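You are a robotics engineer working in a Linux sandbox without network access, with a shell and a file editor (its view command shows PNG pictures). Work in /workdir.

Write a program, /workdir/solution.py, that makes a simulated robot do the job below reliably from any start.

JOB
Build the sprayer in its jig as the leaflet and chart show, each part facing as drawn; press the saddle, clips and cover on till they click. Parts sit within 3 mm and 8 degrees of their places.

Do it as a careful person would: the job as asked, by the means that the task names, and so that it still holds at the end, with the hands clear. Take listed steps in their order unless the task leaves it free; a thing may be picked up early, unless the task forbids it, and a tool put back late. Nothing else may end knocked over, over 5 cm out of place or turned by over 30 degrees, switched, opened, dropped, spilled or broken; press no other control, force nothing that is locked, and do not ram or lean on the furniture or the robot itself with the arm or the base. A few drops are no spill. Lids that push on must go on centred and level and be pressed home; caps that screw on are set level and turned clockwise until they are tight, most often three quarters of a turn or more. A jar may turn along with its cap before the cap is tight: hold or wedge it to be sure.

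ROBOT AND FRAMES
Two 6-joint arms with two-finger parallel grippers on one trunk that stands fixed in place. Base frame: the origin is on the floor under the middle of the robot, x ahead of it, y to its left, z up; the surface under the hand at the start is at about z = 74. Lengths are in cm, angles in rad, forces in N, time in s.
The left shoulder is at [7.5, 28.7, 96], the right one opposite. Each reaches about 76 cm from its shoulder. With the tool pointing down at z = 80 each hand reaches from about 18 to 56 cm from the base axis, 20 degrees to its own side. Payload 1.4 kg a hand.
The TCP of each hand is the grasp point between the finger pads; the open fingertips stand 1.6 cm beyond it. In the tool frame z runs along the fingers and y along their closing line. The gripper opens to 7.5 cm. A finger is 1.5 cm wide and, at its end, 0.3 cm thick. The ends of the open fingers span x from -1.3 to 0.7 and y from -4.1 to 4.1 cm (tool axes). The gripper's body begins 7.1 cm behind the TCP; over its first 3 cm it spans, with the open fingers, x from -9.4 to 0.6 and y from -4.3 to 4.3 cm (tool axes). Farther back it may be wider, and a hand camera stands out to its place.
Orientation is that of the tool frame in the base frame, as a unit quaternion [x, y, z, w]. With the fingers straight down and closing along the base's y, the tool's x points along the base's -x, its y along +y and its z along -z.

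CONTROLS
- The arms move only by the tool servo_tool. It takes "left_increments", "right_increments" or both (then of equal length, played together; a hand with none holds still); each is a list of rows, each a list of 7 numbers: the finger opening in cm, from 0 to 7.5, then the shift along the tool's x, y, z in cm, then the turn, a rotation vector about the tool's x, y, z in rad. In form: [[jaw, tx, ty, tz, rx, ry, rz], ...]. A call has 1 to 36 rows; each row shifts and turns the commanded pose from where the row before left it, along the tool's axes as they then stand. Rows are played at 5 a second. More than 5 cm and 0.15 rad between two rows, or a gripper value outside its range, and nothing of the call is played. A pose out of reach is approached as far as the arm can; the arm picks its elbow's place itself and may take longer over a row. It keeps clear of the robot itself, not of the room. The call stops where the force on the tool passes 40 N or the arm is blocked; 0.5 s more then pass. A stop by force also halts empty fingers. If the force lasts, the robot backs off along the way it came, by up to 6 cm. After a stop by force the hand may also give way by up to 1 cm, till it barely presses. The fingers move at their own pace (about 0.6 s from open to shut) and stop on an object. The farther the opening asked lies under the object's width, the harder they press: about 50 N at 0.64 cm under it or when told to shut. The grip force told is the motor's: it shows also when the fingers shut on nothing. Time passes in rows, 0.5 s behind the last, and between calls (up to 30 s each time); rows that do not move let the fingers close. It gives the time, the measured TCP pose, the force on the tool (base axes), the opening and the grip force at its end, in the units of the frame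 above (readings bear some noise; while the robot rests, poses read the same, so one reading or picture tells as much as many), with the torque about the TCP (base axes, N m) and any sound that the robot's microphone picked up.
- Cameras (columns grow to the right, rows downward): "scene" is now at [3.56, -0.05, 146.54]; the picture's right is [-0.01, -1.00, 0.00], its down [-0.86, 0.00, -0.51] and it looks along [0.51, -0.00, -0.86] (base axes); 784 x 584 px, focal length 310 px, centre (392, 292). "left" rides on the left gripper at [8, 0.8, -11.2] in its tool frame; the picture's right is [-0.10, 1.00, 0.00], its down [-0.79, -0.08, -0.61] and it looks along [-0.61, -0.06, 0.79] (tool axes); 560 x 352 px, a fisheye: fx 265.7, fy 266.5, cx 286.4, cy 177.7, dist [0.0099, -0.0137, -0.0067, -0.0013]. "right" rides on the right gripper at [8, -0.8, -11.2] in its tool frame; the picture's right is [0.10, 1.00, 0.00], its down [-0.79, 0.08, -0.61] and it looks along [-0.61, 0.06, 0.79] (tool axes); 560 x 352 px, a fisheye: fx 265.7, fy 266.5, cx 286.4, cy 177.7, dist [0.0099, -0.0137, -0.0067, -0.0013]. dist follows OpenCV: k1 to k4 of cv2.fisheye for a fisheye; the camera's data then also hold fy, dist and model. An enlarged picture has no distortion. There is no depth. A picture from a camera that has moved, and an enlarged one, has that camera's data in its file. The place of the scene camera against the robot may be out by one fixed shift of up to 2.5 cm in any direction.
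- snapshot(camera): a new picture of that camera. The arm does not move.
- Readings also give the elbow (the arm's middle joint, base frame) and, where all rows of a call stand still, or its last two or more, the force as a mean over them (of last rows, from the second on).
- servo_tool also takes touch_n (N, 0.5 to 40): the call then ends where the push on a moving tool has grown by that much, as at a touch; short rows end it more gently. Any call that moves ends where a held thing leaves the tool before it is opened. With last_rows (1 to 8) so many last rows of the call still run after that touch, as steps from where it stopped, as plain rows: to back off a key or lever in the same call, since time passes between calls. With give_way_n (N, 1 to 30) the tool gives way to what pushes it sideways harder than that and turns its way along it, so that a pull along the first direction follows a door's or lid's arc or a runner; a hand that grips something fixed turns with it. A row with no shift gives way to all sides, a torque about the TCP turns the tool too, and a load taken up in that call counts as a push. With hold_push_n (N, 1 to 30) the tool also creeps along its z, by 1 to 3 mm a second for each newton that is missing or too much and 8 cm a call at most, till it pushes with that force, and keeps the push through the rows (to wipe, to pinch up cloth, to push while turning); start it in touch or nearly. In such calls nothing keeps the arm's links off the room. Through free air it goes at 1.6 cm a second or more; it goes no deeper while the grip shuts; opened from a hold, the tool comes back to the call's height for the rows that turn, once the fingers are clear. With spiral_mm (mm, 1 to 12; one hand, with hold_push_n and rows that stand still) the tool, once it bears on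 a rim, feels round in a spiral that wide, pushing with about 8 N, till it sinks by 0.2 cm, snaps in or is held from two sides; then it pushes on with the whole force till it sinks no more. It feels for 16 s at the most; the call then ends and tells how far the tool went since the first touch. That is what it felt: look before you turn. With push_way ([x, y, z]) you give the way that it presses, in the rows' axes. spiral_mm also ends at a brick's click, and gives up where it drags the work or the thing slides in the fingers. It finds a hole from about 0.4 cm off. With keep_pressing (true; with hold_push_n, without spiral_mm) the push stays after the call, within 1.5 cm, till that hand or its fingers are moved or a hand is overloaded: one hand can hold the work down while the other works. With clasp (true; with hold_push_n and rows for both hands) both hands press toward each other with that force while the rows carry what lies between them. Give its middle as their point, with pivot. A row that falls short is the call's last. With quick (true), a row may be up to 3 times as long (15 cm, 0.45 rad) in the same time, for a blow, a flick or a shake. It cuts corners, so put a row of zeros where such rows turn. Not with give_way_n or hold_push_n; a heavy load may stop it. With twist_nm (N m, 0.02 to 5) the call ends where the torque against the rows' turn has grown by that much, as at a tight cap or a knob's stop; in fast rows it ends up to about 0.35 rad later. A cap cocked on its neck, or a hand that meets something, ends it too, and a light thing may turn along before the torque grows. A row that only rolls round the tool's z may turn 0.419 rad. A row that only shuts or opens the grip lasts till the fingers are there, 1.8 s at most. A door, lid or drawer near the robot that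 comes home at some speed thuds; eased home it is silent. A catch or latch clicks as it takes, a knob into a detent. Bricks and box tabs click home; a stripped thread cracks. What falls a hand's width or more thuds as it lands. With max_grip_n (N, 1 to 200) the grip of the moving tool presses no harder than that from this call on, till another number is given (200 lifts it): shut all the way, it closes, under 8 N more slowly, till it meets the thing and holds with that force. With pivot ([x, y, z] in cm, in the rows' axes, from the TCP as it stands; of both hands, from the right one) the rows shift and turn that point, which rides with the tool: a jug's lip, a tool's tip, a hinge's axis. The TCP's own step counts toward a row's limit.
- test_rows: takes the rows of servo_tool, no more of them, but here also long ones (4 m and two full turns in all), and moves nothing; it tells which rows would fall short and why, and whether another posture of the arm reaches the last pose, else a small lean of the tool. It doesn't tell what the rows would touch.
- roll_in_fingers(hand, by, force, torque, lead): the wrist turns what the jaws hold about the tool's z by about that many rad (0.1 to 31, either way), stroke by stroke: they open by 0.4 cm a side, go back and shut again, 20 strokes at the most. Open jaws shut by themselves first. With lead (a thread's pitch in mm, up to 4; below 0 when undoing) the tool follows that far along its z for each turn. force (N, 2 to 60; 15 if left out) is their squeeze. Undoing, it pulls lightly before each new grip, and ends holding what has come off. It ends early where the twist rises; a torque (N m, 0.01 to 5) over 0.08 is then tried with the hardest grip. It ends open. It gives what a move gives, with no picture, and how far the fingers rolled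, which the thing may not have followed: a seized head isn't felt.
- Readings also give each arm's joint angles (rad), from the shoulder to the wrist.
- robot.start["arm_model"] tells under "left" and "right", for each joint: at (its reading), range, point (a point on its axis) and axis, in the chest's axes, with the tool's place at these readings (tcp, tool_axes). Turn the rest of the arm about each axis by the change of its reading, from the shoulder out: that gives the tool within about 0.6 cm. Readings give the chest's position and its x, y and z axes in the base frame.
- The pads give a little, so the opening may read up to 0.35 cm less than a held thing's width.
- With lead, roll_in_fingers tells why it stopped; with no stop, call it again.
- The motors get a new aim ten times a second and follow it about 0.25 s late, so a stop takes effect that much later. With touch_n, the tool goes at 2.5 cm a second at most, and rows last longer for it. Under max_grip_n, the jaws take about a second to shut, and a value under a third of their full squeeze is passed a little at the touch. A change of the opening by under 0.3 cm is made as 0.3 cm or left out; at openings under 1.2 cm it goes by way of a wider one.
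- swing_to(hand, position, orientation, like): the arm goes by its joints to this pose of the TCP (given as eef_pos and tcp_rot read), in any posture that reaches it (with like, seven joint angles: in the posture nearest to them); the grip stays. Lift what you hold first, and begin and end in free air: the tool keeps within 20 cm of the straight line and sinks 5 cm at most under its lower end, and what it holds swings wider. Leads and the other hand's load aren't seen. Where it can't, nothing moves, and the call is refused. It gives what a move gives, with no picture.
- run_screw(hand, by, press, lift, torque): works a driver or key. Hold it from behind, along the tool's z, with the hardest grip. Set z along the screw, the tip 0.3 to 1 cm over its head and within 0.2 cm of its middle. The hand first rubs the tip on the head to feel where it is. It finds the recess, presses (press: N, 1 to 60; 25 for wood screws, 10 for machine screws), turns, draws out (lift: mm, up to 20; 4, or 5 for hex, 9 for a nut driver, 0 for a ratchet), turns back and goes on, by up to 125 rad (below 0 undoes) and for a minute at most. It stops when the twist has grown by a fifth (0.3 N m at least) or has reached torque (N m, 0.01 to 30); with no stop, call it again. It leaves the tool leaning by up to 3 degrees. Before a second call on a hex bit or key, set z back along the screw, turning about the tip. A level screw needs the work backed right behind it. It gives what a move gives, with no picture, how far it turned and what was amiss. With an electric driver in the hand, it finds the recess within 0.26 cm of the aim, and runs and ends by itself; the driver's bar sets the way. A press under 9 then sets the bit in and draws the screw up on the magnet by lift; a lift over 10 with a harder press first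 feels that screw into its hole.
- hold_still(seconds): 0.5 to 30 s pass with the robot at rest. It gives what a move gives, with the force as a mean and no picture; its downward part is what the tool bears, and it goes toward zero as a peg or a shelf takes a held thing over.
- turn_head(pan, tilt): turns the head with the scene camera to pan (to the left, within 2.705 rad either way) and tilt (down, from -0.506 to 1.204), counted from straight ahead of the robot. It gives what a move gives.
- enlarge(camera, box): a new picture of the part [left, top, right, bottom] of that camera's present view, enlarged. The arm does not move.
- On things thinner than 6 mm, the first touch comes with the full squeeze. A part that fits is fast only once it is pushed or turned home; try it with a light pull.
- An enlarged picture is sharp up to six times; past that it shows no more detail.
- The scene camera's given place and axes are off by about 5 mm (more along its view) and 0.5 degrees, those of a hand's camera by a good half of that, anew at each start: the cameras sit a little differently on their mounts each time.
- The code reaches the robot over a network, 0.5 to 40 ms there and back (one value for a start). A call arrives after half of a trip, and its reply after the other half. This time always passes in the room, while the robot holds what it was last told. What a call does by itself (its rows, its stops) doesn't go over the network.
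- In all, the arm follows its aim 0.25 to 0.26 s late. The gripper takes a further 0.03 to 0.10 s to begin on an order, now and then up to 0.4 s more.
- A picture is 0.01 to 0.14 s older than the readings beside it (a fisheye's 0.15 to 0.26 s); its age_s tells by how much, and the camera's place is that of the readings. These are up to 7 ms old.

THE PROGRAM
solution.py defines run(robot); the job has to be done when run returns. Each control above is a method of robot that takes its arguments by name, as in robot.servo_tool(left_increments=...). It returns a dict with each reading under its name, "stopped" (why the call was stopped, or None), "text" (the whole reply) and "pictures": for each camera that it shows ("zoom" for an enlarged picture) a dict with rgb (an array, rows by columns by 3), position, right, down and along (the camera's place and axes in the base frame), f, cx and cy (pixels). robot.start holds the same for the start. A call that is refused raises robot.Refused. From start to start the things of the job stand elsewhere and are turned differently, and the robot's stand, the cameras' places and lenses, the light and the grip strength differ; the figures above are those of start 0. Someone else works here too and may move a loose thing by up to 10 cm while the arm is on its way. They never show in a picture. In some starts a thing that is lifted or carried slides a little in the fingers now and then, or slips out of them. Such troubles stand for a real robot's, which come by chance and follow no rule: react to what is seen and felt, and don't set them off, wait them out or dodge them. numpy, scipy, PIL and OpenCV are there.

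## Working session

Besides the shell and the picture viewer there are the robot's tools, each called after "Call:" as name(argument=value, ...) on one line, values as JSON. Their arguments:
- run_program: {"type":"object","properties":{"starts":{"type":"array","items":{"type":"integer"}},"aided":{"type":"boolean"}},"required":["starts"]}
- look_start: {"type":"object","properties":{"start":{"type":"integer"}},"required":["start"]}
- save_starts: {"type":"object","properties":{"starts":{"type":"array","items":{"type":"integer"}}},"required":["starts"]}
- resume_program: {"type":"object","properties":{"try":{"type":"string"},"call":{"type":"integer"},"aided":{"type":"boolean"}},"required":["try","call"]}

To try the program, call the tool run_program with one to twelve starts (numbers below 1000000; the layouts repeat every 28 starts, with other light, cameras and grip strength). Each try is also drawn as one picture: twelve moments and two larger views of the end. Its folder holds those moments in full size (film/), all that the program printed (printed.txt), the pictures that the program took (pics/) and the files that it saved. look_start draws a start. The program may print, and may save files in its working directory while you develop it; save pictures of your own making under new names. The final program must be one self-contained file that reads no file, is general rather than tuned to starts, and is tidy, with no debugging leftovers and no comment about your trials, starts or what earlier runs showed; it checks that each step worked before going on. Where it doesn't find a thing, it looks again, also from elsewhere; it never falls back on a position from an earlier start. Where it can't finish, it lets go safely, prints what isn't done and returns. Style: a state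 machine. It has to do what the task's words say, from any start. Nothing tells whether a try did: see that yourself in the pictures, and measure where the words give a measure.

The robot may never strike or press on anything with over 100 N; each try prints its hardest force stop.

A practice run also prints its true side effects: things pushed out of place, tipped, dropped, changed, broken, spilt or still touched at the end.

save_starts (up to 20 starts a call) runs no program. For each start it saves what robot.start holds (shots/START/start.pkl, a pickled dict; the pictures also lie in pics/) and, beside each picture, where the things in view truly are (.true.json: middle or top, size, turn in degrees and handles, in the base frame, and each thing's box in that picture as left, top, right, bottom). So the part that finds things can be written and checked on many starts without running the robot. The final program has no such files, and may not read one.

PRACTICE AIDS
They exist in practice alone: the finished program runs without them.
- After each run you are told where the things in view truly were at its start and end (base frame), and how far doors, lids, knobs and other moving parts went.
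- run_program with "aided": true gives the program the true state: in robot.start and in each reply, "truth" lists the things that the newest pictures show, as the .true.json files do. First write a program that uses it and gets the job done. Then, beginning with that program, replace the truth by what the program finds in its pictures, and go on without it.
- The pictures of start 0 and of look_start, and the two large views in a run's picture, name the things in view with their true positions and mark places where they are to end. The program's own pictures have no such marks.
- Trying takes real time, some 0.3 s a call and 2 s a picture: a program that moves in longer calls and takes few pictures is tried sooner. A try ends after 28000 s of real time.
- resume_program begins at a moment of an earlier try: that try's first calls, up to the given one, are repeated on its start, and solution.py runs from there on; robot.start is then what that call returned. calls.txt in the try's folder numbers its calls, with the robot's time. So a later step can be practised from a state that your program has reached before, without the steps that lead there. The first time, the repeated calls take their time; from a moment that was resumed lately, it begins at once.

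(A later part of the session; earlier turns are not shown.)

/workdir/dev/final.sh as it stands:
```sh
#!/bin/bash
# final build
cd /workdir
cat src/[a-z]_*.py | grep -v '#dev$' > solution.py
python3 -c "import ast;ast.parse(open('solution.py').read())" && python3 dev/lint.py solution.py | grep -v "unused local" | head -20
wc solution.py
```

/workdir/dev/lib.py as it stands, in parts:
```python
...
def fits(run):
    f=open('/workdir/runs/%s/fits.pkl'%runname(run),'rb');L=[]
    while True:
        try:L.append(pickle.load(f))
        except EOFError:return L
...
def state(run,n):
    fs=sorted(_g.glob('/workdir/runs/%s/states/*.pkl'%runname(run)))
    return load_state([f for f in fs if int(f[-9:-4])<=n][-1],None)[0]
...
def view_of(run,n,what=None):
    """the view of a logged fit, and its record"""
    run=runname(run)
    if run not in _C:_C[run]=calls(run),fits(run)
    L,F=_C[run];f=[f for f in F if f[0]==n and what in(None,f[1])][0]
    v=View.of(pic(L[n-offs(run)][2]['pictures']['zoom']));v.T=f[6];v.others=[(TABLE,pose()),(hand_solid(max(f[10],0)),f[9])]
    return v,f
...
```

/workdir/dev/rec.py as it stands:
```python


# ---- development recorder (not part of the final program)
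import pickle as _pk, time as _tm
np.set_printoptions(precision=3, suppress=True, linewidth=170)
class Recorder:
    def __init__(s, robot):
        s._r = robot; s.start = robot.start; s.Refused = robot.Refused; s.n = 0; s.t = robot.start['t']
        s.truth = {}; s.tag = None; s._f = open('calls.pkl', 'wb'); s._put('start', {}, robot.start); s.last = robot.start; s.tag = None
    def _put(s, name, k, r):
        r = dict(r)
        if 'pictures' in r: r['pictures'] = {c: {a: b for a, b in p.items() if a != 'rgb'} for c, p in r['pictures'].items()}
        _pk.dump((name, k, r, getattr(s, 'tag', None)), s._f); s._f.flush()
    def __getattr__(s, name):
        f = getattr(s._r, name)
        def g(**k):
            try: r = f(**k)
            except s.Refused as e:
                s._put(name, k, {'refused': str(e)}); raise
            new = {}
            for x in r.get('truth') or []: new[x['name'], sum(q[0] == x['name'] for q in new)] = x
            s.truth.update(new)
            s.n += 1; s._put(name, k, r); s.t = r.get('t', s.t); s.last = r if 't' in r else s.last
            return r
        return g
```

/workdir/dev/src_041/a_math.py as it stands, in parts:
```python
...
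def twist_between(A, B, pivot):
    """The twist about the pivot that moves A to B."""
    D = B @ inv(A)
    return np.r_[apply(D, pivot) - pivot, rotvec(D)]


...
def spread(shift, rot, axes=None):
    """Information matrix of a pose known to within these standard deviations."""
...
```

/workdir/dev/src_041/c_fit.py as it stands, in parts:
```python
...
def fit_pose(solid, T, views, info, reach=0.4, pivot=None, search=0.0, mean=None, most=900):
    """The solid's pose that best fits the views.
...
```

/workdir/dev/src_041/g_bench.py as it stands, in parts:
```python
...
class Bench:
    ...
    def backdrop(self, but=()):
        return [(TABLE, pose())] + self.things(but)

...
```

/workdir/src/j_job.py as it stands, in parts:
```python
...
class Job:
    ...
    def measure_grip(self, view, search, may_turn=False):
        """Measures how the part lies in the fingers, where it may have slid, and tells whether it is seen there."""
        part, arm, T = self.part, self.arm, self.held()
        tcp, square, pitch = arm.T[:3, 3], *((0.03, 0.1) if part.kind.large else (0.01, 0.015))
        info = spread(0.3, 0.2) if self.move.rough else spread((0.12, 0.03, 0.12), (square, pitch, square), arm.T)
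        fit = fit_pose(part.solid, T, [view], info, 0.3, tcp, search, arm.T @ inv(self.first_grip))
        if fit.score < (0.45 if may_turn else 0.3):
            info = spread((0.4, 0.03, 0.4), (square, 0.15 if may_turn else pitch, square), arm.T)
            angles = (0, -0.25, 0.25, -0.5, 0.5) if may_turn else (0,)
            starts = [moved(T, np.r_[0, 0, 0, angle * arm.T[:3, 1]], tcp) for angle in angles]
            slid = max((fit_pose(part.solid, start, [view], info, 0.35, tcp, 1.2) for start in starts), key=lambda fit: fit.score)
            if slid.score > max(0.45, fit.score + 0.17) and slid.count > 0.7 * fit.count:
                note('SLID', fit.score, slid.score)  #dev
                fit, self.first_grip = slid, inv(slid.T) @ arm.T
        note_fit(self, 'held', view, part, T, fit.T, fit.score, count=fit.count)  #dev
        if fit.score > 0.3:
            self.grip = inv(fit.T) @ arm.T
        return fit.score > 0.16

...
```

```bash
cd /workdir; cat src/j_job.py | sed -n 1,360p
```

```text
# ---------------------------------------------------------------- the job

GRIP_FORCE, LIGHT_FORCE, PINCH_FORCE = 30, 12, 20
SEATING_FORCE, PRESS_FORCES, COVER_FORCES = 4, (17, 23, 29), (23, 29, 34)
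STEP = 0.45


def backed_off(tool, by, up=0.0):
    return shifted(tool, up * EZ - by * tool[:3, 2])


def grip_depth(part, grip):
    """How far the tool has to back off till its fingers are clear of the part."""
    points = apply(inv(grip), skin_points(part.solid))
    near = (np.abs(points[:, 1]) < 4.5) & (points[:, 0] < 1.0) & (points[:, 0] > finger_at(points[:, 2], 1) - 0.4)
    return TIP + 0.5 - points[near, 2].min(initial=0.0)


class Job:
    """The state machine. Each state is a method that returns the next state."""

    def __init__(self, robot):
        self.robot, self.bench = robot, Bench()
        self.arms = {side: Arm(robot, name) for name, side in SIDES.items()}
        self.arm = self.arms[1]
        self.ready = self.inspected = self.holding = self.ending = False
        self.part, self.before = None, ()
        self.move = self.grip = self.first_grip = self.seating = None
        self.tries, self.doubts = Counter(), []

    def run(self, state):
        while state is not None:
            checkpoint(self, state)  #dev
            try:
                state = state()
            except (Stopped, self.robot.Refused, ValueError):
                note_stop(self)  #dev
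                self.ending |= not self.allowed('recover', 8)
                state = self.recover if not self.ending or self.allowed('end', 4) else None
        missing = [part.name for part in self.bench.parts if not part.built]
        if missing:
            print('Not done: ' + ', '.join(missing))
        if self.doubts:
            print('Not surely in place: ' + ', '.join(dict.fromkeys(self.doubts)))
        if not missing and not self.doubts:
            print('The sprayer is built.')

    def allowed(self, what, times):
        """Counts a try at something for the present part, and tells whether it is still within its number."""
        self.tries[self.part and self.part.name, what] += 1
        return self.tries[self.part and self.part.name, what] <= times

    def go(self, side, tool):
        """Takes an empty hand to a pose, with the other one out of its way."""
        relief = self.bench.relief()
        self.arm = self.arms[-side]
        self.arm.park(relief)
        self.arm = self.arms[side]
        self.arm.travel(tool, relief)

    def clear_hands(self):
        relief = self.bench.relief()
        for self.arm in (self.arm, self.arms[-self.arm.side]):
            self.arm.park(relief)

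    def view_from_above(self, point, distance, *wishes):
        """Takes a hand's camera to where it looks freely down at a point; None if there is no such place."""
        found = plan_view(point, self.bench.relief(), distance, (self.arm.side, -self.arm.side), *wishes)
        if found:
            self.arms[found[0]].jaw = 6.0 if distance < 20 else WIDE_OPEN
            self.go(*found)
        return found

    # ------------------------------------------------------------ finding things

    def overview(self):
        """A sharp picture of the whole table, with both hands out of the way."""
        self.clear_hands()
        wide = self.robot.snapshot(camera='scene')['pictures']['scene']
        size = np.array(wide['rgb'].shape[1::-1])
        corners = [[size / 2 + np.array([(i, j), (i + 1, j + 1)]) * size * wide['f'] / 1760 for i in range(-2, 2)]
                   for j in (-1, 0)]
        tiles = [[self.robot.enlarge(camera='scene', box=box.ravel().tolist())['pictures']['zoom'] for box in row]
                 for row in corners]
        view = View.of(dict(tiles[0][0], rgb=np.vstack([np.hstack([tile['rgb'] for tile in row]) for row in tiles])))
        view.T = View.of(wide).T
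        return view

    def set_up(self):
        """Finds the jig, measures both arms against it, and finds the parts."""
        bench = self.bench
        for pan, tilt in ((0, 1.0), (0, 0.92), (0.2, 1.06), (-0.2, 1.06)):
            self.robot.turn_head(pan=pan, tilt=tilt)
            if bench.find_jig(self.overview()):
                break
        else:
            return self.finish
        calibration = Calibration(self.arms, bench)
        for arm in self.arms.values():
            arm.jaw, found = 4.0, 0
            for T in calibration.viewpoints(arm):
                if found < 7:
                    self.go(arm.side, T)
                    found += calibration.observe(arm)
            note('cal', arm.name, found, len(calibration.finger_views))  #dev
            if found < 3:
                return self.set_up if self.allowed('set up', 1) else self.finish
        note('calibration', calibration.unknowns[:12], calibration.unknowns[12:], (calibration.misfits(calibration.unknowns) ** 2).sum(1).round())  #dev
        self.ready = True
        return self.survey

    def survey(self):
        """Finds where all loose things lie now."""
        view = self.overview()
        self.bench.survey(view)
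        note_bench(self, view)  #dev
        return self.choose

    def choose(self):
        """Takes up the leaflet's next part; before the shell, those that have to be moved early."""
        bench = self.bench
        todo = [part for part in bench.parts if not part.built]
        if not todo or self.ending:
            return self.finish
        self.part, self.before = todo[0], ()
        if self.part is bench.shell:
            for i, part in enumerate(todo[1:-1], 1):
                if not part.stays and (part.T is None or must_move_early(part, bench, todo[:i])):
                    self.part, self.before = part, todo[:i]
                    break
        if self.part.T is None:
            return self.search
        if bench.in_shell(self.part):
            adrift = self.part.kind is COVER and COVER.apart(self.part.T, bench.seat(self.part))[0] > 3
            return self.plan if self.part.measured or adrift else self.check
        return self.inspect if self.part.kind is COVER and not self.inspected else self.plan

    def search(self):
        """Looks over the table for a part; where that fails, at its seat, and from above with a hand's camera."""
        part, bench = self.part, self.bench
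        if not self.allowed('search', 12):
            return self.finish
        self.survey()
        if part.T is None and self.seating and self.allowed('search seat', 1):
            part.T = bench.seat(part)
            return self.check
        places = [bench.jig[:3, 3] + (x, y, 0) for y in (0, 18, -18, 36, -36) for x in (8, -6, -20)]
        for place in [part.last_seen] * (part.last_seen is not None) + places:
            if part.T is not None or part.kind.large:
                break
            place = np.r_[place[:2], TABLE_Z + 2]
            if self.view_from_above(place, 27):
                bench.find_small(self.arm.look(place, 16, []), [part])
                note('scan', place, part.T is not None)  #dev
        part.stays |= part.T is None
        return self.choose if part.T is not None or self.allowed('miss', 2) else self.finish

    def sighted(self, T, anew=True, doubted=False):
        """Where the hand's camera sees the loose part that should be at T; None if it isn't near.

        Anew, and where the view allows it, every way in which the part might lie there is considered;
        for a board that is thought to stand, only where that is doubted.
        """
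        part, arm, bench = self.part, self.arm, self.bench
        kind, others = part.kind, bench.backdrop([part])
        if kind.large:
            view = arm.look(blend(arm.T, T, 0.5)[:3, 3], 13, others)
        else:
            view = arm.look(T[:3, 3], 2 * kind.reach + 1.5, others)
        if part.measured:
            return T if self.anchor(view, T, anew) else None
        standing, leaning = kind.thin and not kind.on_its_face(T), kind.levelled(T)[1] > 0.05
        any_way = anew and not (kind.large or standing or part.confirmed) and view.T[2, 2] < -0.4
        if not any_way:
            doubt, tilt = 0.6 if anew else 0.2, 0.01 + 0.03 * leaning if kind.large else 0.02
            info = spread((doubt, doubt, doubt / 2.5), (tilt, tilt, 0.04 if kind.thin or kind.large else 0.1))
            if standing and leaning:
                info = spread((doubt, doubt, doubt / 2.5), 0.03 + 0.15 * np.eye(3)[1 - kind.flat_axis], T)
            fit = fit_pose(part.solid, T, [view], info, 0.35, search=1.6 * doubt)
            quality, seen = fit.score - 0.2, fit.T
            if doubted and standing:
                seen, any_way = best_flip(kind, seen, [view], FLIPS, 4), quality < 0.18
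        if any_way:
            quality, seen = sight(kind, view, T[:3, 3], bench.ground(), 0.15, T)
        note_fit(self, 'sight', view, part, T, seen, quality)  #dev
        return kind.nearest_twin(faced(kind, seen, [view]), T) if quality > 0.18 else None

    def sighted_from_above(self):
        """Like sighted, from a free view; a board is looked at from the front, which tells which way up it is."""
        part, kind = self.part, self.part.kind
        part.confirmed = False
        if self.view_from_above(part.middle(), 27 if kind.large else 19, (), kind.front[None] @ part.T[:3, :3].T):
            return self.sighted(part.T, True, True)

    def anchor(self, view, T, first):
        """Corrects the arm's bias by where a view shows the shell, else all the work; the part in hand is at T."""
        bench, arm, part = self.bench, self.arm, self.part
        others, views = view.others, [view]
        marks = [(bench.work(), bench.jig, [others[0], others[-1]])] * 2
        if bench.shell.built and not part.kind.large:
            marks.insert(0, (SHELL.solid, bench.shell.T, [thing for thing in others if thing[0] is not SHELL.solid]))
            if first:
                views.insert(0, arm.look(blend(T, bench.shell.T, 0.3)[:3, 3], 13, others[:-1]))
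        best = (0.0, None)
        for (solid, base, around), doubt in zip(marks, (0.35, 0.35, 1.3)[-len(marks):] if first else (0.12, 0.35)):
            if best[0] < 0.5:
                for each in views:
                    each.others = around + [(part.solid, T)]
                fit = fit_pose(solid, base, views, spread(doubt, doubt / 30), 0.25, arm.T[:3, 3], 1.5 * doubt)
                note_fit(self, 'base', views[0], None, base, fit.T, fit.score, solid, count=fit.count)  #dev
                if fit.score > best[0] + 0.07:
                    best = fit.score, base @ inv(fit.T)
        view.others = others
        found = best[0] > (0.3 if part.kind is COVER else 0.37)
        if found:
            arm.correct(best[1], view)
        return found

    def inspect(self):
        """Before the cover hides it, measures how the shell has shifted and takes up again what has left its seat."""
        bench, self.inspected = self.bench, True
        if self.view_from_above(bench.shell.middle(), 27):
            view = self.arm.look(bench.shell.middle(), 15, [])
            bench.follow_shell(view)
            for part in bench.unseated(view):
                note('UNSEATED', part.name)  #dev
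                part.built = part.measured = False
        return self.choose

    # ------------------------------------------------------------ picking a part up

    def plan(self):
        """Chooses the part's next move; one that sits badly and has no better grip is taken back as it was put in."""
        part, bench = self.part, self.bench
        if not self.allowed('plan', 28):
            return self.finish
        source, move = plan_pick(part, bench, self.before)
        if part.measured and self.seating and (move is None or move.rough) and self.allowed('take back', 2):
            tool = shifted(self.seating.target @ self.seating.grip, -0.1 * EZ)
            source, move = part.T, self.seating._replace(grip=inv(part.T) @ tool, stop='aside')
        self.move = move
        note_move(self, source)  #dev
        out_of_reach = move is None or move.rough and len(part.failures) > 3
        if out_of_reach and not (part.kind.large or bench.in_shell(part)) and plan_sweep(part, bench) and self.allowed('sweep', 6):
            return self.sweep
        if move is None:
            if self.before and not self.allowed('no early plan', 1):
                part.stays = True
                return self.choose
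            if part.measured and part.kind.apart(part.T, bench.seat(part))[0] < 0.5:
                self.doubts.append(part.name)
                return self.accept
            part.lose()
            return self.search if self.allowed('no plan', 2) else self.finish
        part.T, self.grip = source, self.move.grip
        return self.approach

    def sweep(self):
        """Draws a part that no grip reaches toward an arm, with the fingertips bearing on it."""
        part, bench = self.part, self.bench
        seen = self.sighted_from_above()
        part.T, part.failures = part.T if seen is None else seen, []
        found = (seen is not None or not self.allowed('not seen', 1)) and plan_sweep(part, bench)
        if found:
            side, start, end = found
            note('sweep', _desc(side, start), _desc(side, end))  #dev
            self.arms[side].jaw = PRESS_GAP
            self.go(side, shifted(start, 1.5 * EZ))
            self.arm.settle(shifted(start, 1.0 * EZ), 0.15, 0.3)
            for goal in (shifted(start, -0.6 * EZ), shifted(end, -0.8 * EZ), shifted(end, 3 * EZ)):
                self.arm.line(goal, 0.7)
                note('  at', (self.arm.T - goal)[:3, 3], self.arm.force, true_of(self, part.name))  #dev
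        part.lose()
        return self.search

    def opening(self, tool):
        """The widest opening for which there is room round the part."""
        relief, least = self.bench.relief(), self.move.width + 2 * (0.3 if self.move.stop == 'aside' else PICK_SPARE)
        extras = [more for more in (0.25, 0.5) if relief.sunk(apply(tool, finger_cloud(least, more + 0.25)), 0.2) < 0]
        return min(WIDE_OPEN, least + 2 * max(extras, default=0))

    def approach(self):
        """Brings the open fingers round the part, sighting it twice on the way unless it is hidden and just confirmed."""
        part, depth = self.part, grip_depth(self.part, self.grip)
        arm = self.arms[self.move.side]
        arm.jaw = self.opening(part.T @ self.grip)
        self.go(arm.side, backed_off(part.T @ self.grip, depth + 2.5, 1.0))
        for last in (False, True):
            seen = self.sighted(part.T, not last)
            if seen is None and not part.confirmed:
                part.failures.append((arm.side, self.grip))
                return self.look_again
            seen = part.T if seen is None else seen
            shift, angle = part.kind.apart(seen, part.T)
            part.T = seen
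            if shift > 1.0 or angle > 0.2:
                return self.plan
            arm.reach(backed_off(seen @ self.grip, depth), 0.1 if last else 0.3, 0.35)
        tool, bearing = part.T @ self.grip, 0.35 * EZ * (self.by_edges() and part.kind.on_its_face(part.T))
        arm.line(shifted(tool, bearing), 0.6)
        arm.settle(shifted(tool, bearing), 0.08, 0.1)
        if bearing.any():
            arm.line(shifted(tool, -bearing), 0.3)
        miss = (arm.T - tool)[:3, 3]
        note('reach', miss, arm.force, 'open', arm.jaw - self.move.width)  #dev
        if 0.15 < miss[2] < 0.55 and norm(miss[:2]) > 0.15:
            arm.relax()
            part.T = shifted(part.T, miss[2] * EZ)
            arm.reach(shifted(part.T @ self.grip, 0.1 * EZ), 0.08, 0.15)
            miss = (arm.T - part.T @ self.grip)[:3, 3]
            note('reach again', miss, arm.force)  #dev
        return self.grasp if norm(miss) < 0.45 else self.let_go

    def look_again(self):
        """Looks down at a part that wasn't recognised; if it isn't there, it is searched for."""
        part = self.part
        seen = self.sighted_from_above()
        if seen is None:
            self.bench.dismiss(part)
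            return self.search
        part.T, part.confirmed = seen, not part.measured
        return self.plan

    def by_edges(self):
        return self.part.kind.thin and self.move.width > 1

    def gripping(self):
        least = 0 if self.move.rough else self.move.width - (0.5 if self.part.kind.snaps else 0.33)
        return max(least, 0.015) < self.arm.gap < self.move.width + 0.1

    def grasp(self):
        part, arm, planned = self.part, self.arm, inv(self.grip)
        off = twist_between(planned, inv(arm.T) @ part.T, np.zeros(3))
        self.grip = self.first_grip = inv(moved(planned, off * (1, 0, 1, 0, 1, 0), np.zeros(3)))
        arm.set_jaw(0, LIGHT_FORCE if part.kind in ARCHES or self.by_edges() else GRIP_FORCE)
        note('gap', arm.gap, self.move.width, 'F', arm.force)  #dev
        if not self.gripping():
            return self.let_go
        self.holding = True
        part.measured = part.confirmed = part.clicked = False
        arm.line(shifted(arm.T, 2.5 * EZ))
        if self.measure_grip(self.look_at_load(), 0.6, self.by_edges() or not part.kind.thin) or self.move.rough:
            askew = part.kind.apart(inv(self.grip), planned)[1] > 0.2 and not part.kind.large
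            unready = askew or part.kind is COVER and not self.inspected
            return self.lay_aside if self.move.stop == 'aside' or unready and self.move.stop == 'seat' else self.carry
        arm.line(shifted(arm.T, -2.2 * EZ))
        return self.let_go

    def let_go(self):
        """Gives up a grip; the part is then sighted anew."""
        arm, tool = self.arm, self.arm.T
        self.holding = False
        self.part.failures.append((arm.side, self.move.grip))
        arm.relax()
        arm.set_jaw(max(arm.gap, self.move.width) + 2 * PICK_SPARE)
        arm.line(backed_off(tool, grip_depth(self.part, self.grip) + 1.5, 1.0))
        return self.relocate
```

```bash
cd /workdir; cat src/j_job.py | sed -n 398,700p
```

```text
    # ------------------------------------------------------------ putting it in

    def rise(self):
        """How far above its seat the part is to be let go, so that neither it nor the fingers bear on anything."""
        if self.move.stop != 'seat':
            return 0.0
        seat = self.part.kind.nearest_twin(self.bench.seat(self.part), self.move.target)
        fingers = apply(seat @ self.grip, finger_cloud(self.move.width, 0.1))
        least, planned = 0.25 * self.part.kind.snaps + 0.15 * (self.part.kind is COVER), (self.move.target - seat)[2, 3]
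        return float(np.clip(self.bench.relief([self.part]).sunk(fingers) + 0.1, least, planned + 0.6))

    def mouth(self):
        """How far above its place the part begins to enter it."""
        return self.part.kind.entry if self.move.stop in ('seat', 'slot') else 0.0

    def tool_for(self, offset):
        """The tool's pose that has the held part at its place, or so far from it."""
        held = self.held()
        place = self.bench.seat(self.part) if self.move.stop == 'seat' else self.move.target
        return self.part.kind.nearest_twin(shifted(place, offset), held) @ self.grip

    def carry(self):
        """Takes the part over its next place, high enough for it to pass even if it should droop in the fingers."""
        part, arm, move = self.part, self.arm, self.move
        load = apply(inv(self.grip), skin_points(part.solid)[::3])
        droop = 0.22 * np.linalg.norm(load, axis=1).max()
        goal = shifted(move.target, (self.mouth() + 1.0 + 0.7 * droop) * EZ) @ self.grip
        if move.stop == 'table':
            goal = shifted(move.target, 1.5 * EZ) @ move.grip
        elif not reachable(arm.side, move.target @ self.grip @ LEANS[:len(LEANS) * 3 // 4]).any():
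            return self.lay_aside
        self.inspected = False
        arm.travel(goal, self.bench.relief([part]), load, 2.0 + droop)
        return self.put_down if move.stop == 'table' else self.align

    def lay_aside(self):
        """Plans to put the held part down, so that it can be taken better."""
        part, arm = self.part, self.arm
        part.failures.append((arm.side, self.move.grip))
        arm.line(shifted(arm.T, 3 * EZ))
        in_hand, move = plan_put_down(part, self.bench, arm.side, self.grip)
        if move is None or not self.allowed('lay aside', 4):
            stood = part.kind.thin and not part.kind.on_its_face(part.T)
            move = self.move._replace(target=part.T, grip=self.grip, stop='slot' if stood else 'table')
        else:
            self.grip = self.first_grip = inv(in_hand)
        self.move = move
        note_move(self, self.held())  #dev
        return self.carry

    def align(self):
        """Brings the part just over the mouth of its place."""
        part, arm, anchored = self.part, self.arm, False
        for looks in range(4):
            view = self.look_at_load()
            if not self.measure_grip(view, 0.3) and not looks and self.allowed('unseen', 1):
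                return self.lay_aside
            anchored |= self.anchor(view, self.held(), not anchored)
            goal = arm.attainable(self.tool_for((0.35 + max(self.mouth(), self.rise())) * EZ))
            error = twist_between(arm.T, goal, self.held()[:3, 3])
            note('align', error[:3], error[3:] / DEG)  #dev
            if looks > 1 and error[2] < -0.7 and self.allowed('held up', 2):
                arm.relax()
                return self.lay_aside
            arm.settle(goal, 0.05, 0.3)
            if norm(error[:2]) < 0.15 and abs(error[2]) < 0.5 and norm(error[3:]) * part.kind.reach < 0.25:
                break
        return self.lay_aside if not anchored and self.move.stop == 'seat' and self.allowed('adrift', 1) else self.insert

    def step_down(self, goal, guided):
        """Lowers the part in short steps till it stalls; it is steered till its place guides it, so far above the goal."""
        arm, stalls = self.arm, 0
        left = (arm.T - goal)[2, 3]
        while left > 0.07 and stalls < 2:
            step = STEP if left > guided else left
            over = goal if left > guided else shifted(arm.T, -left * EZ)
            arm.line(shifted(over, max(left - step, -0.1) * EZ), 0.2 if self.part.kind is COVER else 0.5)
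            if (arm.T - goal)[2, 3] > max(guided, 0.07):
                arm.steer(goal, 0.09)
            stalls += left - (arm.T - goal)[2, 3] < 0.3 * min(step, left)
            left = (arm.T - goal)[2, 3]
            note('  step', (arm.T - goal)[:3, 3], arm.force)  #dev
        return left

    def lower(self, aside, rise):
        """Lowers the part, with a light push where only the joints' friction holds it up; tells how high it stays."""
        arm, goal = self.arm, self.tool_for(aside + rise * EZ)
        for _ in range(3):
            left = self.step_down(goal, self.mouth() - (0.3 if self.part.kind is COVER else 0.65) - rise)
            for _ in range(2):
                if (arm.T - goal)[2, 3] > 0.25 and arm.force[2] < 4:
                    arm.push(-1.5 * EZ, arm.T[:3, 3])
                    note('  push', (arm.T - goal)[:3, 3], arm.force)  #dev
            if arm.force[2] > 1.5 or not 0.3 < (arm.T - goal)[2, 3] < left - 0.2:
                break
        view = self.look_at_load()
        self.measure_grip(view, 0.3)
        self.anchor(view, self.held(), False)
        for _ in range(3 * (self.part.kind is JET)):
            note('  steer', (arm.T - self.tool_for(aside))[:3, 3])  #dev
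            arm.steer(self.tool_for(aside), 0.09, 0.4)
        note('inserted rise', rise, (arm.T - self.tool_for(np.zeros(3)))[:3, 3])  #dev
        return (arm.T - self.tool_for(np.zeros(3)))[2, 3]

    def insert(self):
        """Puts the part in; where it catches, it is tried a little aside, mostly along the camera's sight."""
        arm, kind, rise = self.arm, self.part.kind, self.rise()
        ahead = unit((self.held() - arm.camera())[:3, 3] * (1, 1, 0))
        deep_enough = max(rise + (0.2 if kind in ARCHES else 0.27), 0 if kind.large else self.mouth() - 0.65, 0.6 * (not self.mouth()))
        offsets = [(0, 0), (0.22, 0), (-0.22, 0), (0, 0.16), (0, -0.16), (0.45, 0), (-0.45, 0)]
        if kind.thin and not self.by_edges():
            offsets = [(0, 0), (-0.25, 0), (0.25, 0), (-0.5, 0), (0.5, 0), (0, 0.16), (0, -0.16), (-0.75, 0), (0.75, 0)]
        for along, across in offsets:
            aside = along * ahead + across * np.cross(EZ, ahead)
            if along or across:
                arm.relax()
                arm.line(shifted(arm.T, 0.4 * EZ), 0.6)
                arm.settle(self.tool_for(aside + (0.35 + max(self.mouth(), rise)) * EZ), 0.05, 0.3)
            if self.lower(aside, rise) < deep_enough:
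                return self.release
        arm.relax()
        return self.lay_aside if self.allowed('caught', 2) else self.release

    def put_down(self):
        """Sets the part on a level spot."""
        part, arm, target = self.part, self.arm, self.move.target
        self.measure_grip(self.look_at_load(), 0.3)
        tool = target @ self.move.grip
        T = part.kind.nearest_twin(tool @ inv(self.grip), target)
        level = part.kind.levelled(T)[0] if part.kind.levelled(target)[1] < 0.05 else T
        floor = apply(target, part.solid.corners)[:, 2].min()
        goal = part.kind.lying(level[:3, :3], (*level[:2, 3], floor)) @ inv(T) @ tool
        goal = goal if reachable(arm.side, goal) else tool
        arm.reach(shifted(goal, 0.5 * EZ), 0.3, 0.3)
        arm.line(shifted(goal, -0.2 * EZ), 0.5)
        note('down', twist_between(arm.T, goal, goal[:3, 3]), arm.force)  #dev
        return self.release

    def release(self):
        """Opens the fingers as far as there is room, and backs off along them."""
        part, arm, width = self.part, self.arm, self.move.width
        part.T, tool, relief = self.held(), arm.T, self.bench.relief([part])
        spares = [spare for spare in (0.3, PICK_SPARE) if relief.sunk(apply(tool, finger_cloud(width, spare + 0.15))) < 0]
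        arm.relax()
        self.holding = False
        self.seating = self.move._replace(grip=self.grip, target=part.T) if self.move.stop == 'seat' else None
        arm.set_jaw(width + 2 * max(spares, default=RELEASE_SPARE))
        note('released', arm.gap, (arm.T - tool)[:3, 3])  #dev
        depth = grip_depth(part, self.grip)
        arm.line(backed_off(tool, depth), 0.8)
        arm.line(backed_off(tool, depth + 1.5, 1.0))
        note_truth(self)  #dev
        return self.check if self.move.stop == 'seat' else self.relocate

    # ------------------------------------------------------------ checking, mending and pressing

    def look_at_part(self):
        """A view of the part in work, made true by the shell or the jig; none if they aren't seen."""
        part, arm = self.part, self.arm
        view = arm.look(blend(arm.T, part.T, 0.7 if part.kind.large else 1)[:3, 3],
                        14 if part.kind.large else max(4.5, part.kind.reach + 2), self.bench.backdrop([part]))
        return [view] if self.anchor(view, part.T, True) else []

    def fit_in_shell(self, views):
        """The pose of the part in work that fits these views best; if it isn't at its seat, it may be turned."""
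        part = self.part
        seat = part.kind.nearest_twin(self.bench.rest(part), part.T)
        starts = [(part.T, 0.6)] + [(seat, 0)] * (part.kind.apart(part.T, seat)[0] < 3)
        fits = [fit_pose(part.solid, T, views, spread(0.3, 0.12), 0.3, search=search) for T, search in starts]
        if max(fit.score for fit in fits) < 0.55 and not part.kind.large:
            T = starts[-1][0]
            fits += [fit_pose(part.solid, moved(T, np.r_[0, 0, 0.2, angle * axis], T[:3, 3]), views, spread(0.5, 0.2), 0.45, search=0.7)
                     for axis in T[:3, :3].T for angle in (-0.6, -0.3, 0.3, 0.6)]
        fit = max(fits, key=lambda fit: fit.score)
        return fit._replace(T=best_flip(part.kind, fit.T, views, FLIPS, 35) if part.kind.thin else faced(part.kind, fit.T, views))

    def check(self):
        """Measures from two or three sides how the part lies in its seat."""
        part, bench, kind = self.part, self.bench, self.part.kind
        if not self.allowed('check', 14):
            return self.finish
        near_hand = norm((self.arm.T - part.T)[:3, 3]) < (16 if kind.large else 9)
        views, fit = self.look_at_part() if near_hand else [], None
        for looks in range(3):
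            rays = [unit(part.T[:3, 3] - view.T[:3, 3]) for view in views]
            if self.view_from_above(part.middle(), 27 if kind.large else 19, rays, np.outer((1, -1), part.T[:3, :3] @ kind.front)):
                views = self.look_at_part() + views
            if len(views) < 2:
                continue
            fit = self.fit_in_shell(views)
            shift, angle = map(norm, bench.astray(part, fit.T))
            for k, view in enumerate(views): note_fit(self, 'placed%d' % k, view, part, kind.nearest_twin(bench.seat(part), fit.T), fit.T, fit.score, count=fit.count, quiet=k)  #dev
            note('CHECK', part.name, shift, angle / DEG)  #dev
            leeway = 1.6 if part.clicked else 1.45 if self.tries[part.name, 'check'] > 4 else 1.0 if len(views) < 3 else 1.3
            if fit.score > 0.42 and shift < 0.2 * leeway and angle < 5.5 * DEG * leeway ** 0.7:
                part.T = fit.T
                return self.press if kind.snaps and not part.clicked and self.allowed('press', 3) else self.accept
            if len(views) > 2 or fit.score > 0.5 and kind.snaps and not part.clicked:
                break
        if fit is None or fit.score < 0.35:
            bench.dismiss(part)
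            return self.search
        part.T, part.measured = fit.T, True
        return self.mend

    def mend(self):
        """Chooses how to set right a part that doesn't sit well: by a pinch, a press, or a new grip."""
        part, (shift, rot) = self.part, self.bench.astray(self.part, self.part.T)
        if part.clicked and not part.kind.large:
            self.doubts.append(part.name)
            return self.accept
        if norm(shift[:2]) < 0.45 and norm(rot) < 30 * DEG:
            turned = part.kind is JET and abs(rot[2]) > 0.6 * norm(rot)
            if part.kind is JET and self.seating and (turned or part.presses) and self.allowed('pinch', 4):
                return self.pinch
            if (part.kind.snaps or part.kind is JET and not turned) and norm(rot) < 20 * DEG and self.allowed('press', 3):
                return self.press
        return self.plan

    def pinch(self):
        """Squares the part by shutting the fingers on it over its seat, as low as they can go."""
        self.move, self.grip = self.seating, self.seating.grip
        part, arm = self.part, self.arms[self.move.side]
        seat = part.kind.nearest_twin(self.bench.seat(part), self.move.target)
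        tool = shifted(seat, self.rise() * EZ) @ self.grip
        depth, arm.jaw = grip_depth(part, self.grip), self.move.width + 2 * PICK_SPARE
        self.go(arm.side, backed_off(tool, depth + 1.5, 1.0))
        self.look_at_part()
        arm.reach(backed_off(tool, depth), 0.2, 0.3)
        arm.reach(tool, 0.06, 0.15)
        arm.set_jaw(0, PINCH_FORCE)
        note('pinch', arm.gap, (arm.T - tool)[:3, 3])  #dev
        return self.release

    def press(self):
        """Presses the part down with the fingertips: one that snaps till it clicks, any other lightly."""
        part, bench, kind = self.part, self.bench, self.part.kind
        T = kind.nearest_twin(part.T, bench.seat(part))
        for spot in kind.press_at:
            point = apply(T, spot)
            across = T[:3, kind.flat_axis] * (kind in ARCHES)
            found = not part.clicked and plan_press(point, bench.relief(), across, part.presses)
            if not found:
                continue
            part.presses.append(found)
            side, tool = found
            arm = self.arms[side]
            arm.jaw = PRESS_GAP
            self.go(side, shifted(tool, 2 * EZ))
            note('press', arm.name, _desc(side, tool))  #dev
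            self.look_at_part()
            for force in COVER_FORCES if kind is COVER else PRESS_FORCES if kind.snaps else [SEATING_FORCE]:
                if not part.clicked:
                    arm.reach(shifted(tool, 0.5 * EZ), 0.06, 0.2)
                    arm.line(shifted(tool, -0.1 * EZ), 0.5)
                    note('touch', (arm.T - tool)[:3, 3], arm.force)  #dev
                    part.clicked = arm.press(point, force) and kind.snaps
                    arm.line(shifted(tool, 2 * EZ))
                    note_truth(self)  #dev
        self.arm.set_jaw(4.0)
        return self.check

    def accept(self):
        part, bench = self.part, self.bench
        part.T, part.built = part.T if part is bench.shell else bench.rest(part), True
        if part.kind.snaps and not part.clicked:
            self.doubts.append(part.name)
        self.seating = None
        note_truth(self, True)  #dev
        return self.choose

    # ------------------------------------------------------------ troubles and the end

    def recover(self):
        """After a move that was stopped: lifts the hand, and goes on with its load or looks for the part."""
        part, arm, bench = self.part, self.arm, self.bench
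        arm.resume()
        if self.holding and self.gripping():
            arm.line(shifted(arm.T, 1.5 * EZ))
            return self.carry if self.allowed('carry on', 1) and not self.ending else self.lay_aside
        if self.holding:
            T, self.holding = self.held(), False
            part.T = shifted(T, bench.relief([part]).sunk(apply(T, part.solid.corners)) * EZ)
        arm.line(backed_off(arm.T, 2.0, 2.0))
        if not self.ready:
            return self.finish if self.ending else self.set_up
        if part is not None and part.T is not None and not part.built:
            part.measured = False
            if not bench.in_shell(part):
                part.lose()
        return self.choose

    def finish(self):
        self.clear_hands()


def run(robot):
    robot = Recorder(robot)  #dev
    if resumed(robot): return  #dev
    job = Job(robot)
    job.run(job.set_up)
```

```bash
cd /workdir/dev; sed -n 1,80p lib.py; cat m_slid3.py | head -60
```

```text
import glob as _g
for _f in sorted(_g.glob(__import__('os').environ.get('SRC','/workdir/src')+'/[a-z]_*.py')):
    exec(compile(open(_f).read(),_f,'exec'))
from util import load,save,sheet,runpics
import json,pickle,time
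np.set_printoptions(precision=3,suppress=True,linewidth=170)
def draw(view,things,k=1,col=(255,0,0),img=None,gain=1):
    im=cv2.resize(np.clip(view.raw*np.float32(view.gain)*gain,0,255).astype(np.uint8),None,fx=k,fy=k,interpolation=cv2.INTER_CUBIC) if img is None else img
    for s,T in things:
        e=visible_edges(s,T,view,step=2.5/k,most=9000)
        for p in e.pixels:
            u,v=np.round((p+.5)*k-.5).astype(int)
            if 0<=u<im.shape[1] and 0<=v<im.shape[0]: im[v,u]=col
    return im
def bundle(build,par,free,obs,reaches=(.3,.2,.12,.08,.05,.04),psig=.3,verbose=True,others=None):
    """obs: list of [view,T,info,Tmean]; refines poses and model parameters"""
    p0=dict(par);free=list(free);m=len(free)
    for reach in reaches:
        S=build(par);dE=np.stack([(build({**par,k:par[k]+1e-3}).edges-S.edges)/1e-3 for k in free]) if m else np.zeros((0,)+S.edges.shape)
        sets=[]
        for o in obs:
            v,T=o[0],o[1];e=visible_edges(S,T,v,step=3,most=2500)
            if len(e.pixels)<5: sets.append(None);continue
            piv=apply(T,S.middle);J=edge_jacobian(v,e,piv)
            d=dE[:,e.index,0]*(1-e.along[:,None])+dE[:,e.index,1]*e.along[:,None]
            Jp=np.einsum('knj,nj->nk',d@T[:3,:3].T,J[:,:3])
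            px=max(3,reach*v.scale(e.points.mean(0)))
            sets.append((e,np.c_[J,Jp],px,piv,*edge_evidence(v,e,px)))
        n=6*len(obs)+m;x=np.zeros(n)
        for share in (.6,.5,.42,.35,.3,.27,.27):
            H=np.eye(n)*1e-6;g=np.zeros(n);sc=[]
            H[n-m:,n-m:]+=np.eye(m)/psig**2;g[n-m:]-=np.array([par[k]-p0[k] for k in free])/psig**2
            for i,s in enumerate(sets):
                if s is None: sc.append(0);continue
                e,J,px,piv,pl,st=s;ix=np.r_[6*i:6*i+6,n-m:n];sg=max(.8,share*px)
                su,of,tot=matched(pl,st,J@x[ix],sg);w=e.weights*su/(4*sg*sg)
                H[np.ix_(ix,ix)]+=J.T@(w[:,None]*J);g[ix]+=J.T@(w*of)
                H[6*i:6*i+6,6*i:6*i+6]+=obs[i][2];g[6*i:6*i+6]-=obs[i][2]@twist_between(obs[i][3],obs[i][1],piv)
                sc.append(e.weights@np.minimum(1,1.6*matched(pl,st,J@x[ix],1.3)[2])/e.weights.sum())
            x=np.linalg.solve(H,g)
        for i,s in enumerate(sets):
            if s: obs[i][1]=moved(obs[i][1],x[6*i:6*i+6],s[3])
        for k,dx in zip(free,x[n-m:]): par[k]+=dx
    sd=np.sqrt(np.diag(np.linalg.inv(H)))[n-m:]
    if verbose:
        print('scores',np.round(sc,2));print(', '.join('%s=%.3f%s'%(k,par[k],'' if s<.02 else '(%.2f)'%s) for k,s in zip(free,sd)))
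    return par
def autogain(rgb):
    c=cv2.blur(rgb,(5,5))[::4,::4].reshape(-1,3).astype(np.float32)/255
    u,v=chroma(c);m=(v-u>.4)&(v-u<1.0)&(np.abs(u+v)<.3)
    if m.sum()<50: return np.ones(3)
    return np.ones(3)*np.clip(.3/np.median(c[m].mean(1)),.6,1.5)
def V(f):
    return View.of(load(f))
def calls(run):
    """recorded calls of a run; pictures get their file name"""
    import os
    d=f'/workdir/runs/{run}';L=[];f=open(d+'/calls.pkl','rb')
    while True:
        try:L.append(pickle.load(f))
        except EOFError:break
    fs=sorted((f for f in _g.glob(d+'/pics/*.png') if '/000_' not in f),key=lambda f:int(f.split('/')[-1].split('_')[0]))
    if L[0][2]['t']>0: fs=fs[len(fs)-sum(len(r.get('pictures',{})) for _,_,r,_ in L[1:]):]
    fs=iter(fs)
    for n,(name,k,r,tag) in enumerate(L):
        for c,p in r.get('pictures',{}).items(): p['file']=next(fs,None) if n else f'{d}/pics/000_{c}.png'
    return L
def pic(p):
    from PIL import Image
    return dict(p,rgb=np.array(Image.open(p['file']).convert('RGB')))
def Q(r,h): return np.array(r[h+'_joint angles'])[[0,1,3,4,5,6]]
def mosaic_view(run,k=0):
    L=calls(runname(run));truth={}
    for n,a,r,t in [c for c in L[1:] if c[0]=='enlarge' and c[1]['camera']=='scene'][8*k:8*k+8]:
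        for x in r.get('truth') or []: truth[x['name'],tuple(x['centre'])]=x
    return scene_of(run,k),list(truth.values())
import glob
def runname(a): return glob.glob('/workdir/runs/%s*'%a)[0].split('/')[-1]
def fits(run):
    f=open('/workdir/runs/%s/fits.pkl'%runname(run),'rb');L=[]
import sys
from lib import *
import lib,re
for d in sorted(_ for a in sys.argv[1:] for _ in glob.glob('/workdir/runs/%s*'%a)):
    run=d.split('/')[-1];lines=open(d+'/log.txt').read().split('\n');L=calls(run);F={f[0]:f for f in fits(run) if f[1]=='held'};st='';prev=0;pushed=0;out=[]
    for i,l in enumerate(lines):
        if re.match(r'\d+ t=',l): st=' '.join(l.split()[3:]);pushed=0
        pushed+=l.startswith('      push')
        m=re.match(r'    (\d+) held ([\d.]+)',l)
        if m and st.startswith('insert') and ('clip' in st or 'saddle' in st):
            n=int(m[1]);name=' '.join(st.split()[1:]);T=F[n][4];tr=[x for x in L[n-offs(run)][2].get('truth') or [] if x['name'] in name]
            if tr:
                x=min(tr,key=lambda x:abs(x['centre'][0]-T[0,3]-1)+abs(x['centre'][1]-T[1,3]))
                out.append('%s %s>%s p%d t%d/%.0f'%(name.split()[0][0],prev[1:],m[2][1:],pushed,x['tilt'],math.acos(T[2,2])/DEG))
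        if m: prev=m[2]
        if l.startswith('    TRUTH') and st.startswith('release') and out and ('clip' in st or 'saddle' in st) and out[-1][-1]!='|': out[-1]+=' =%s |'%l.split()[-1]
    print(run[:3],run[9:],'  '.join(out))
```

```bash
cd /workdir/dev; sed -n 80,140p lib.py; grep -n "def note_fit" -A28 rec.py notes.py | head -50
```

```text
    f=open('/workdir/runs/%s/fits.pkl'%runname(run),'rb');L=[]
    while True:
        try:L.append(pickle.load(f))
        except EOFError:return L
class Recorder: pass
_tm=time;_pk=pickle
exec(open('/workdir/dev/notes.py').read())
def note(*a): print('   ',*map(_fmt,a))
def state(run,n):
    fs=sorted(_g.glob('/workdir/runs/%s/states/*.pkl'%runname(run)))
    return load_state([f for f in fs if int(f[-9:-4])<=n][-1],None)[0]
def offs(run): return int(open('/workdir/runs/%s/log.txt'%runname(run)).read().split()[0])
_C={}
def view_of(run,n,what=None):
    """the view of a logged fit, and its record"""
    run=runname(run)
    if run not in _C:_C[run]=calls(run),fits(run)
    L,F=_C[run];f=[f for f in F if f[0]==n and what in(None,f[1])][0]
    v=View.of(pic(L[n-offs(run)][2]['pictures']['zoom']));v.T=f[6];v.others=[(TABLE,pose()),(hand_solid(max(f[10],0)),f[9])]
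    return v,f
def scene_of(run,k=0):
    L=calls(runname(run));tiles=[r['pictures']['zoom'] for n,a,r,t in L[1:] if n=='enlarge' and a['camera']=='scene'][8*k:8*k+8];tiles=[pic(t) for t in tiles]
    v=View.of(dict(tiles[0],rgb=np.vstack([np.hstack([t['rgb'] for t in tiles[:4]]),np.hstack([t['rgb'] for t in tiles[4:8]])])))
    v.T=View.of(pic([r['pictures']['scene'] for n,a,r,t in L[1:] if n=='snapshot'][k])).T
    return v
class Replay:
    """a robot that gives the recorded replies in their order"""
    class Refused(Exception): pass
    def __init__(s,run):
        s.L=calls(runname(run));s.n=0;s.start=s._r(0);s.t=0;s.truth={}
    def _r(s,n):
        r=dict(s.L[n][2]);r['pictures']={c:pic(p) for c,p in r.get('pictures',{}).items()};return r
    def __getattr__(s,name):
        def g(**k):
            s.n+=1;assert s.L[s.n][0]==name,(s.n,name,s.L[s.n][0]);return s._r(s.n)
        return g
desc=_desc
notes.py:68:def note_fit(job, what, view, part, A, B, score, solid=None, count=None, quiet=0):
notes.py-69-    solid = solid or part.solid
notes.py-70-    if B is None: note(what, 'NONE'); _save('%05d_%s' % (job.robot.n, what), _draw(view, [])); return
notes.py-71-    if part is not None and not part.kind.large: B = part.kind.nearest_twin(B, A)
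notes.py-72-    H = job.arm.T; d = twist_between(A, B, H[:3, 3] if solid.radius > 8 else A[:3, 3])
notes.py-73-    if what == 'held': d = np.r_[d[:3] @ H[:3, :3], d[3:] @ H[:3, :3]]
notes.py-74-    if not quiet: note(job.robot.n, what, score, d[:3], (d[3:] / DEG).round(1), '' if count is None else 'n%d' % count, 's%.1f%%' % (100 * _SIZE[0]))
notes.py-75-    with open('fits.pkl', 'ab') as f: _pk.dump((job.robot.n, what, job.part.name, A, B, score, view.T, view.f, view.centre, H, job.arm.gap, job.arm.side, _SIZE[0], job.arm.joints, job.arm.bias), f)
notes.py-76-    _save('%05d_%s' % (job.robot.n, what), _draw(view, [(solid, B, (255, 0, 255)), (*view.others[-1], (0, 255, 255))]))
notes.py-77-def note_bench(job, view):
notes.py-78-    b = job.bench
notes.py-79-    note('survey: jig', b.jig[:2, 3], 'boards', list(b.boards), 'missing', [p.name for p in b.parts if p.T is None])
notes.py-80-    view.others = []
notes.py-81-    _save('%05d_survey' % job.robot.n, cv2.resize(_draw(view, [(s, T, (255, 0, 255)) for s, T in b.things()]), None, fx=.6, fy=.6, interpolation=cv2.INTER_AREA))
notes.py-82-def _desc(side, T):
notes.py-83-    q, s = inverse(side, T)
notes.py-84-    return '%s t%.0f az%.0f r%.0f sl%.1f' % (_fmt(T[:3, 3]), angle_between(T[:3, 2], -EZ) / DEG, math.atan2(T[1, 2], T[0, 2]) / DEG, abs(math.asin(T[2, 1])) / DEG, s)
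notes.py-85-def note_move(job, source):
notes.py-86-    m = job.move
notes.py-87-    if m is None: return note('NO PLAN')
notes.py-88-    note('LR'[m.side < 0], 'w%.1f c%.1f' % (m.width, m.cost), _desc(m.side, source @ m.grip), '->', _desc(m.side, m.target @ m.grip), m.stop + ' ROUGH' * m.rough)
notes.py-89-def note_stop(job):
notes.py-90-    import sys
notes.py-91-    note('STOPPED', repr(sys.exc_info()[1])[:200], 'gap', job.arm.gap, job.arm.force)
notes.py-92-    if not isinstance(sys.exc_info()[1], Stopped):
notes.py-93-        import traceback; note('TRACE', traceback.format_exc()[-700:])
notes.py-94-def _truth(job, name):
notes.py-95-    xs = [x for k, x in job.robot.truth.items() if k[0] in name]
notes.py-96-    return xs
```

```bash
cd /workdir/dev; cat > m_slid4.py <<'EOF'
import sys
from lib import *
for d in sorted(_ for a in sys.argv[1:] for _ in glob.glob('/workdir/runs/%s*'%a)):
    run=d.split('/')[-1]
    try: F=fits(run)
    except Exception: continue
    for f in F:
        if f[1]=='held' and 0.3<=f[5]<0.45:
            n=f[0];job=state(run,n);part=job.part
            v,f=view_of(run,n,'held');H=f[9]
            v.others=job.bench.backdrop([part])+[v.others[-1]]
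            T=f[3];tcp=H[:3,3];square,pitch=(0.03,0.1) if part.kind.large else (0.01,0.015)
            fit=fit_pose(part.solid,T,[v],spread((0.12,0.03,0.12),(square,pitch,square),H),0.3,tcp,0.3)
            slid=fit_pose(part.solid,T,[v],spread((0.4,0.03,0.4),(square,pitch,square),H),0.35,tcp,1.2)
            take=slid.score>max(0.45,f[5]+0.17) and slid.count>0.7*fit.count
            d=twist_between(T,slid.T,tcp)
            print(run[:3],run[9:],n,part.name,'%.2f %.2f -> %.2f'%(f[5],fit.score,slid.score),(d[:3]@H[:3,:3]).round(2),'TAKE' if take else '')
EOF
timeout 500 python3 m_slid4.py 042 039 2>&1 | tail -60
```

```text
042 116 470 lamp board 0.41 0.43 -> 0.43 [ 0.03 -0.   -0.04] 
042 116 673 charging board 0.38 0.51 -> 0.45 [ 0.02  0.   -0.02] 
042 116 904 far cell clip 0.43 0.56 -> 0.56 [-0.02  0.02 -0.07] 
042 116 985 near cell clip 0.36 0.37 -> 0.38 [ 0.05 -0.   -0.11] 
042 116 1137 vented cover 0.41 0.40 -> 0.40 [-0.25  0.   -0.2 ] 
042 117 145 water pump 0.32 0.32 -> 0.70 [0.29 0.02 0.49] TAKE
042 117 149 water pump 0.32 0.32 -> 0.69 [ 0.22 -0.01  0.41] TAKE
042 117 158 water pump 0.33 0.32 -> 0.66 [ 0.19 -0.01  0.46] TAKE
042 117 172 water pump 0.37 0.37 -> 0.64 [ 0.2  -0.01  0.44] TAKE
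042 117 188 water pump 0.34 0.34 -> 0.70 [ 0.15 -0.01  0.49] TAKE
042 117 202 water pump 0.32 0.31 -> 0.72 [ 0.2  -0.    0.46] TAKE
042 117 215 water pump 0.31 0.31 -> 0.72 [ 0.21 -0.01  0.45] TAKE
042 117 229 water pump 0.36 0.36 -> 0.69 [ 0.19 -0.01  0.48] TAKE
042 117 242 water pump 0.32 0.32 -> 0.74 [ 0.2  -0.01  0.46] TAKE
042 117 246 water pump 0.34 0.34 -> 0.70 [0.24 0.   0.42] TAKE
042 117 846 near cell clip 0.39 0.56 -> 0.56 [-0.12  0.    0.1 ] TAKE
042 117 853 near cell clip 0.40 0.38 -> 0.37 [-0.05 -0.01  0.01] 
042 118 597 control board 0.42 0.47 -> 0.48 [ 0.05 -0.01 -0.09] 
042 118 609 control board 0.45 0.44 -> 0.44 [ 0.03 -0.02 -0.07] 
042 118 736 near cell clip 0.40 0.40 -> 0.46 [ 0.29 -0.07 -0.25] 
042 118 759 near cell clip 0.38 0.51 -> 0.51 [-0.12  0.01  0.1 ] 
042 118 763 near cell clip 0.32 0.48 -> 0.52 [-0.04  0.    0.08] TAKE
042 118 770 near cell clip 0.40 0.42 -> 0.42 [0.09 0.   0.05] 
042 119 603 far cell clip 0.34 0.35 -> 0.35 [ 0.03  0.01 -0.07] 
042 120 65 water pump 0.36 0.48 -> 0.48 [-0.05 -0.05  0.21] 
042 120 350 brass jet 0.37 0.38 -> 0.38 [ 0.05  0.01 -0.13] 
042 120 580 control board 0.43 0.43 -> 0.42 [ 0.1  -0.02 -0.18] 
042 120 601 far cell clip 0.43 0.42 -> 0.42 [ 0.03 -0.   -0.12] 
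042 120 606 far cell clip 0.36 0.32 -> 0.32 [ 0.07 -0.   -0.12] 
042 120 612 far cell clip 0.31 0.27 -> 0.26 [ 0.07 -0.   -0.1 ] 
042 121 90 motor saddle 0.34 0.34 -> 0.35 [-0.35 -0.   -0.15] 
042 121 220 inlet valve 0.35 0.36 -> 0.35 [ 0.01  0.   -0.01] 
042 121 237 inlet valve 0.34 0.35 -> 0.37 [0.08 0.   0.08] 
042 121 260 inline filter 0.33 0.33 -> 0.33 [ 0.   -0.   -0.05] 
042 121 439 lamp board 0.34 0.34 -> 0.34 [ 0.05  0.   -0.08] 
042 121 444 lamp board 0.34 0.32 -> 0.33 [ 0.04 -0.   -0.09] 
042 121 571 charging board 0.42 0.43 -> 0.43 [ 0.22 -0.    0.05] 
042 121 641 far cell clip 0.35 0.35 -> 0.36 [ 0.06  0.01 -0.12] 
042 121 860 vented cover 0.41 0.40 -> 0.41 [ 0.01  0.   -0.02] 
042 122 311 inlet valve 0.45 0.44 -> 0.70 [0.44 0.   0.22] TAKE
042 122 686 far cell clip 0.40 0.41 -> 0.41 [ 0.01  0.02 -0.06] 
042 122 693 far cell clip 0.42 0.45 -> 0.44 [ 0.01  0.02 -0.01] 
042 122 701 far cell clip 0.40 0.41 -> 0.42 [-0.02  0.02  0.01] 
042 122 778 near cell clip 0.35 0.36 -> 0.36 [-0.01  0.01 -0.  ] 
042 122 785 near cell clip 0.37 0.43 -> 0.43 [ 0.18  0.   -0.  ] 
042 123 294 inlet valve 0.44 0.44 -> 0.43 [ 0.03  0.03 -0.18] 
042 123 302 inlet valve 0.44 0.42 -> 0.44 [0.2  0.01 0.25] 
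042 123 310 inlet valve 0.35 0.33 -> 0.39 [0.29 0.   0.13] 
042 123 461 lamp board 0.34 0.35 -> 0.35 [ 0.04  0.   -0.09] 
042 123 468 lamp board 0.35 0.37 -> 0.37 [ 0.04  0.   -0.07] 
042 123 473 lamp board 0.42 0.44 -> 0.45 [ 0.04 -0.   -0.08] 
042 123 592 charging board 0.45 0.44 -> 0.43 [-0.11 -0.   -0.06] 
042 123 605 charging board 0.40 0.40 -> 0.40 [-0.04  0.01  0.05] 
042 123 615 charging board 0.33 0.34 -> 0.33 [ 0.03 -0.   -0.05] 
042 123 705 far cell clip 0.34 0.38 -> 0.40 [ 0.14 -0.04 -0.24] 
042 123 712 far cell clip 0.37 0.39 -> 0.42 [ 0.15 -0.03 -0.24] 
042 123 718 far cell clip 0.31 0.31 -> 0.33 [ 0.13 -0.03 -0.21] 
042 123 725 far cell clip 0.32 0.34 -> 0.33 [ 0.24 -0.03 -0.23] 
042 123 816 near cell clip 0.45 0.46 -> 0.45 [ 0.05 -0.02  0.06] 
042 123 832 near cell clip 0.35 0.34 -> 0.34 [ 0.01  0.   -0.01] 
```

```bash
cd /workdir; cp -r src dev/src_044; sed -i 's/if fit.score < (0.45 if may_turn else 0.3):/if fit.score < 0.45:/' src/j_job.py; grep -n "fit.score < 0.45" src/j_job.py; dev/final.sh; grep -n "open(\|pickle\|import " solution.py; cp solution.py dev/final_045.py
```

```text
385:        if fit.score < 0.45:
longest line 136 lines>120: 31
  2987  19290 155854 solution.py
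8:import functools
9:import itertools
10:import math
11:import re
12:from collections import Counter, namedtuple
14:import cv2
15:import numpy as np
16:from scipy.linalg import block_diag
17:from scipy.optimize import linprog
18:from scipy.spatial import ConvexHull
19:from scipy.spatial.transform import Rotation
```

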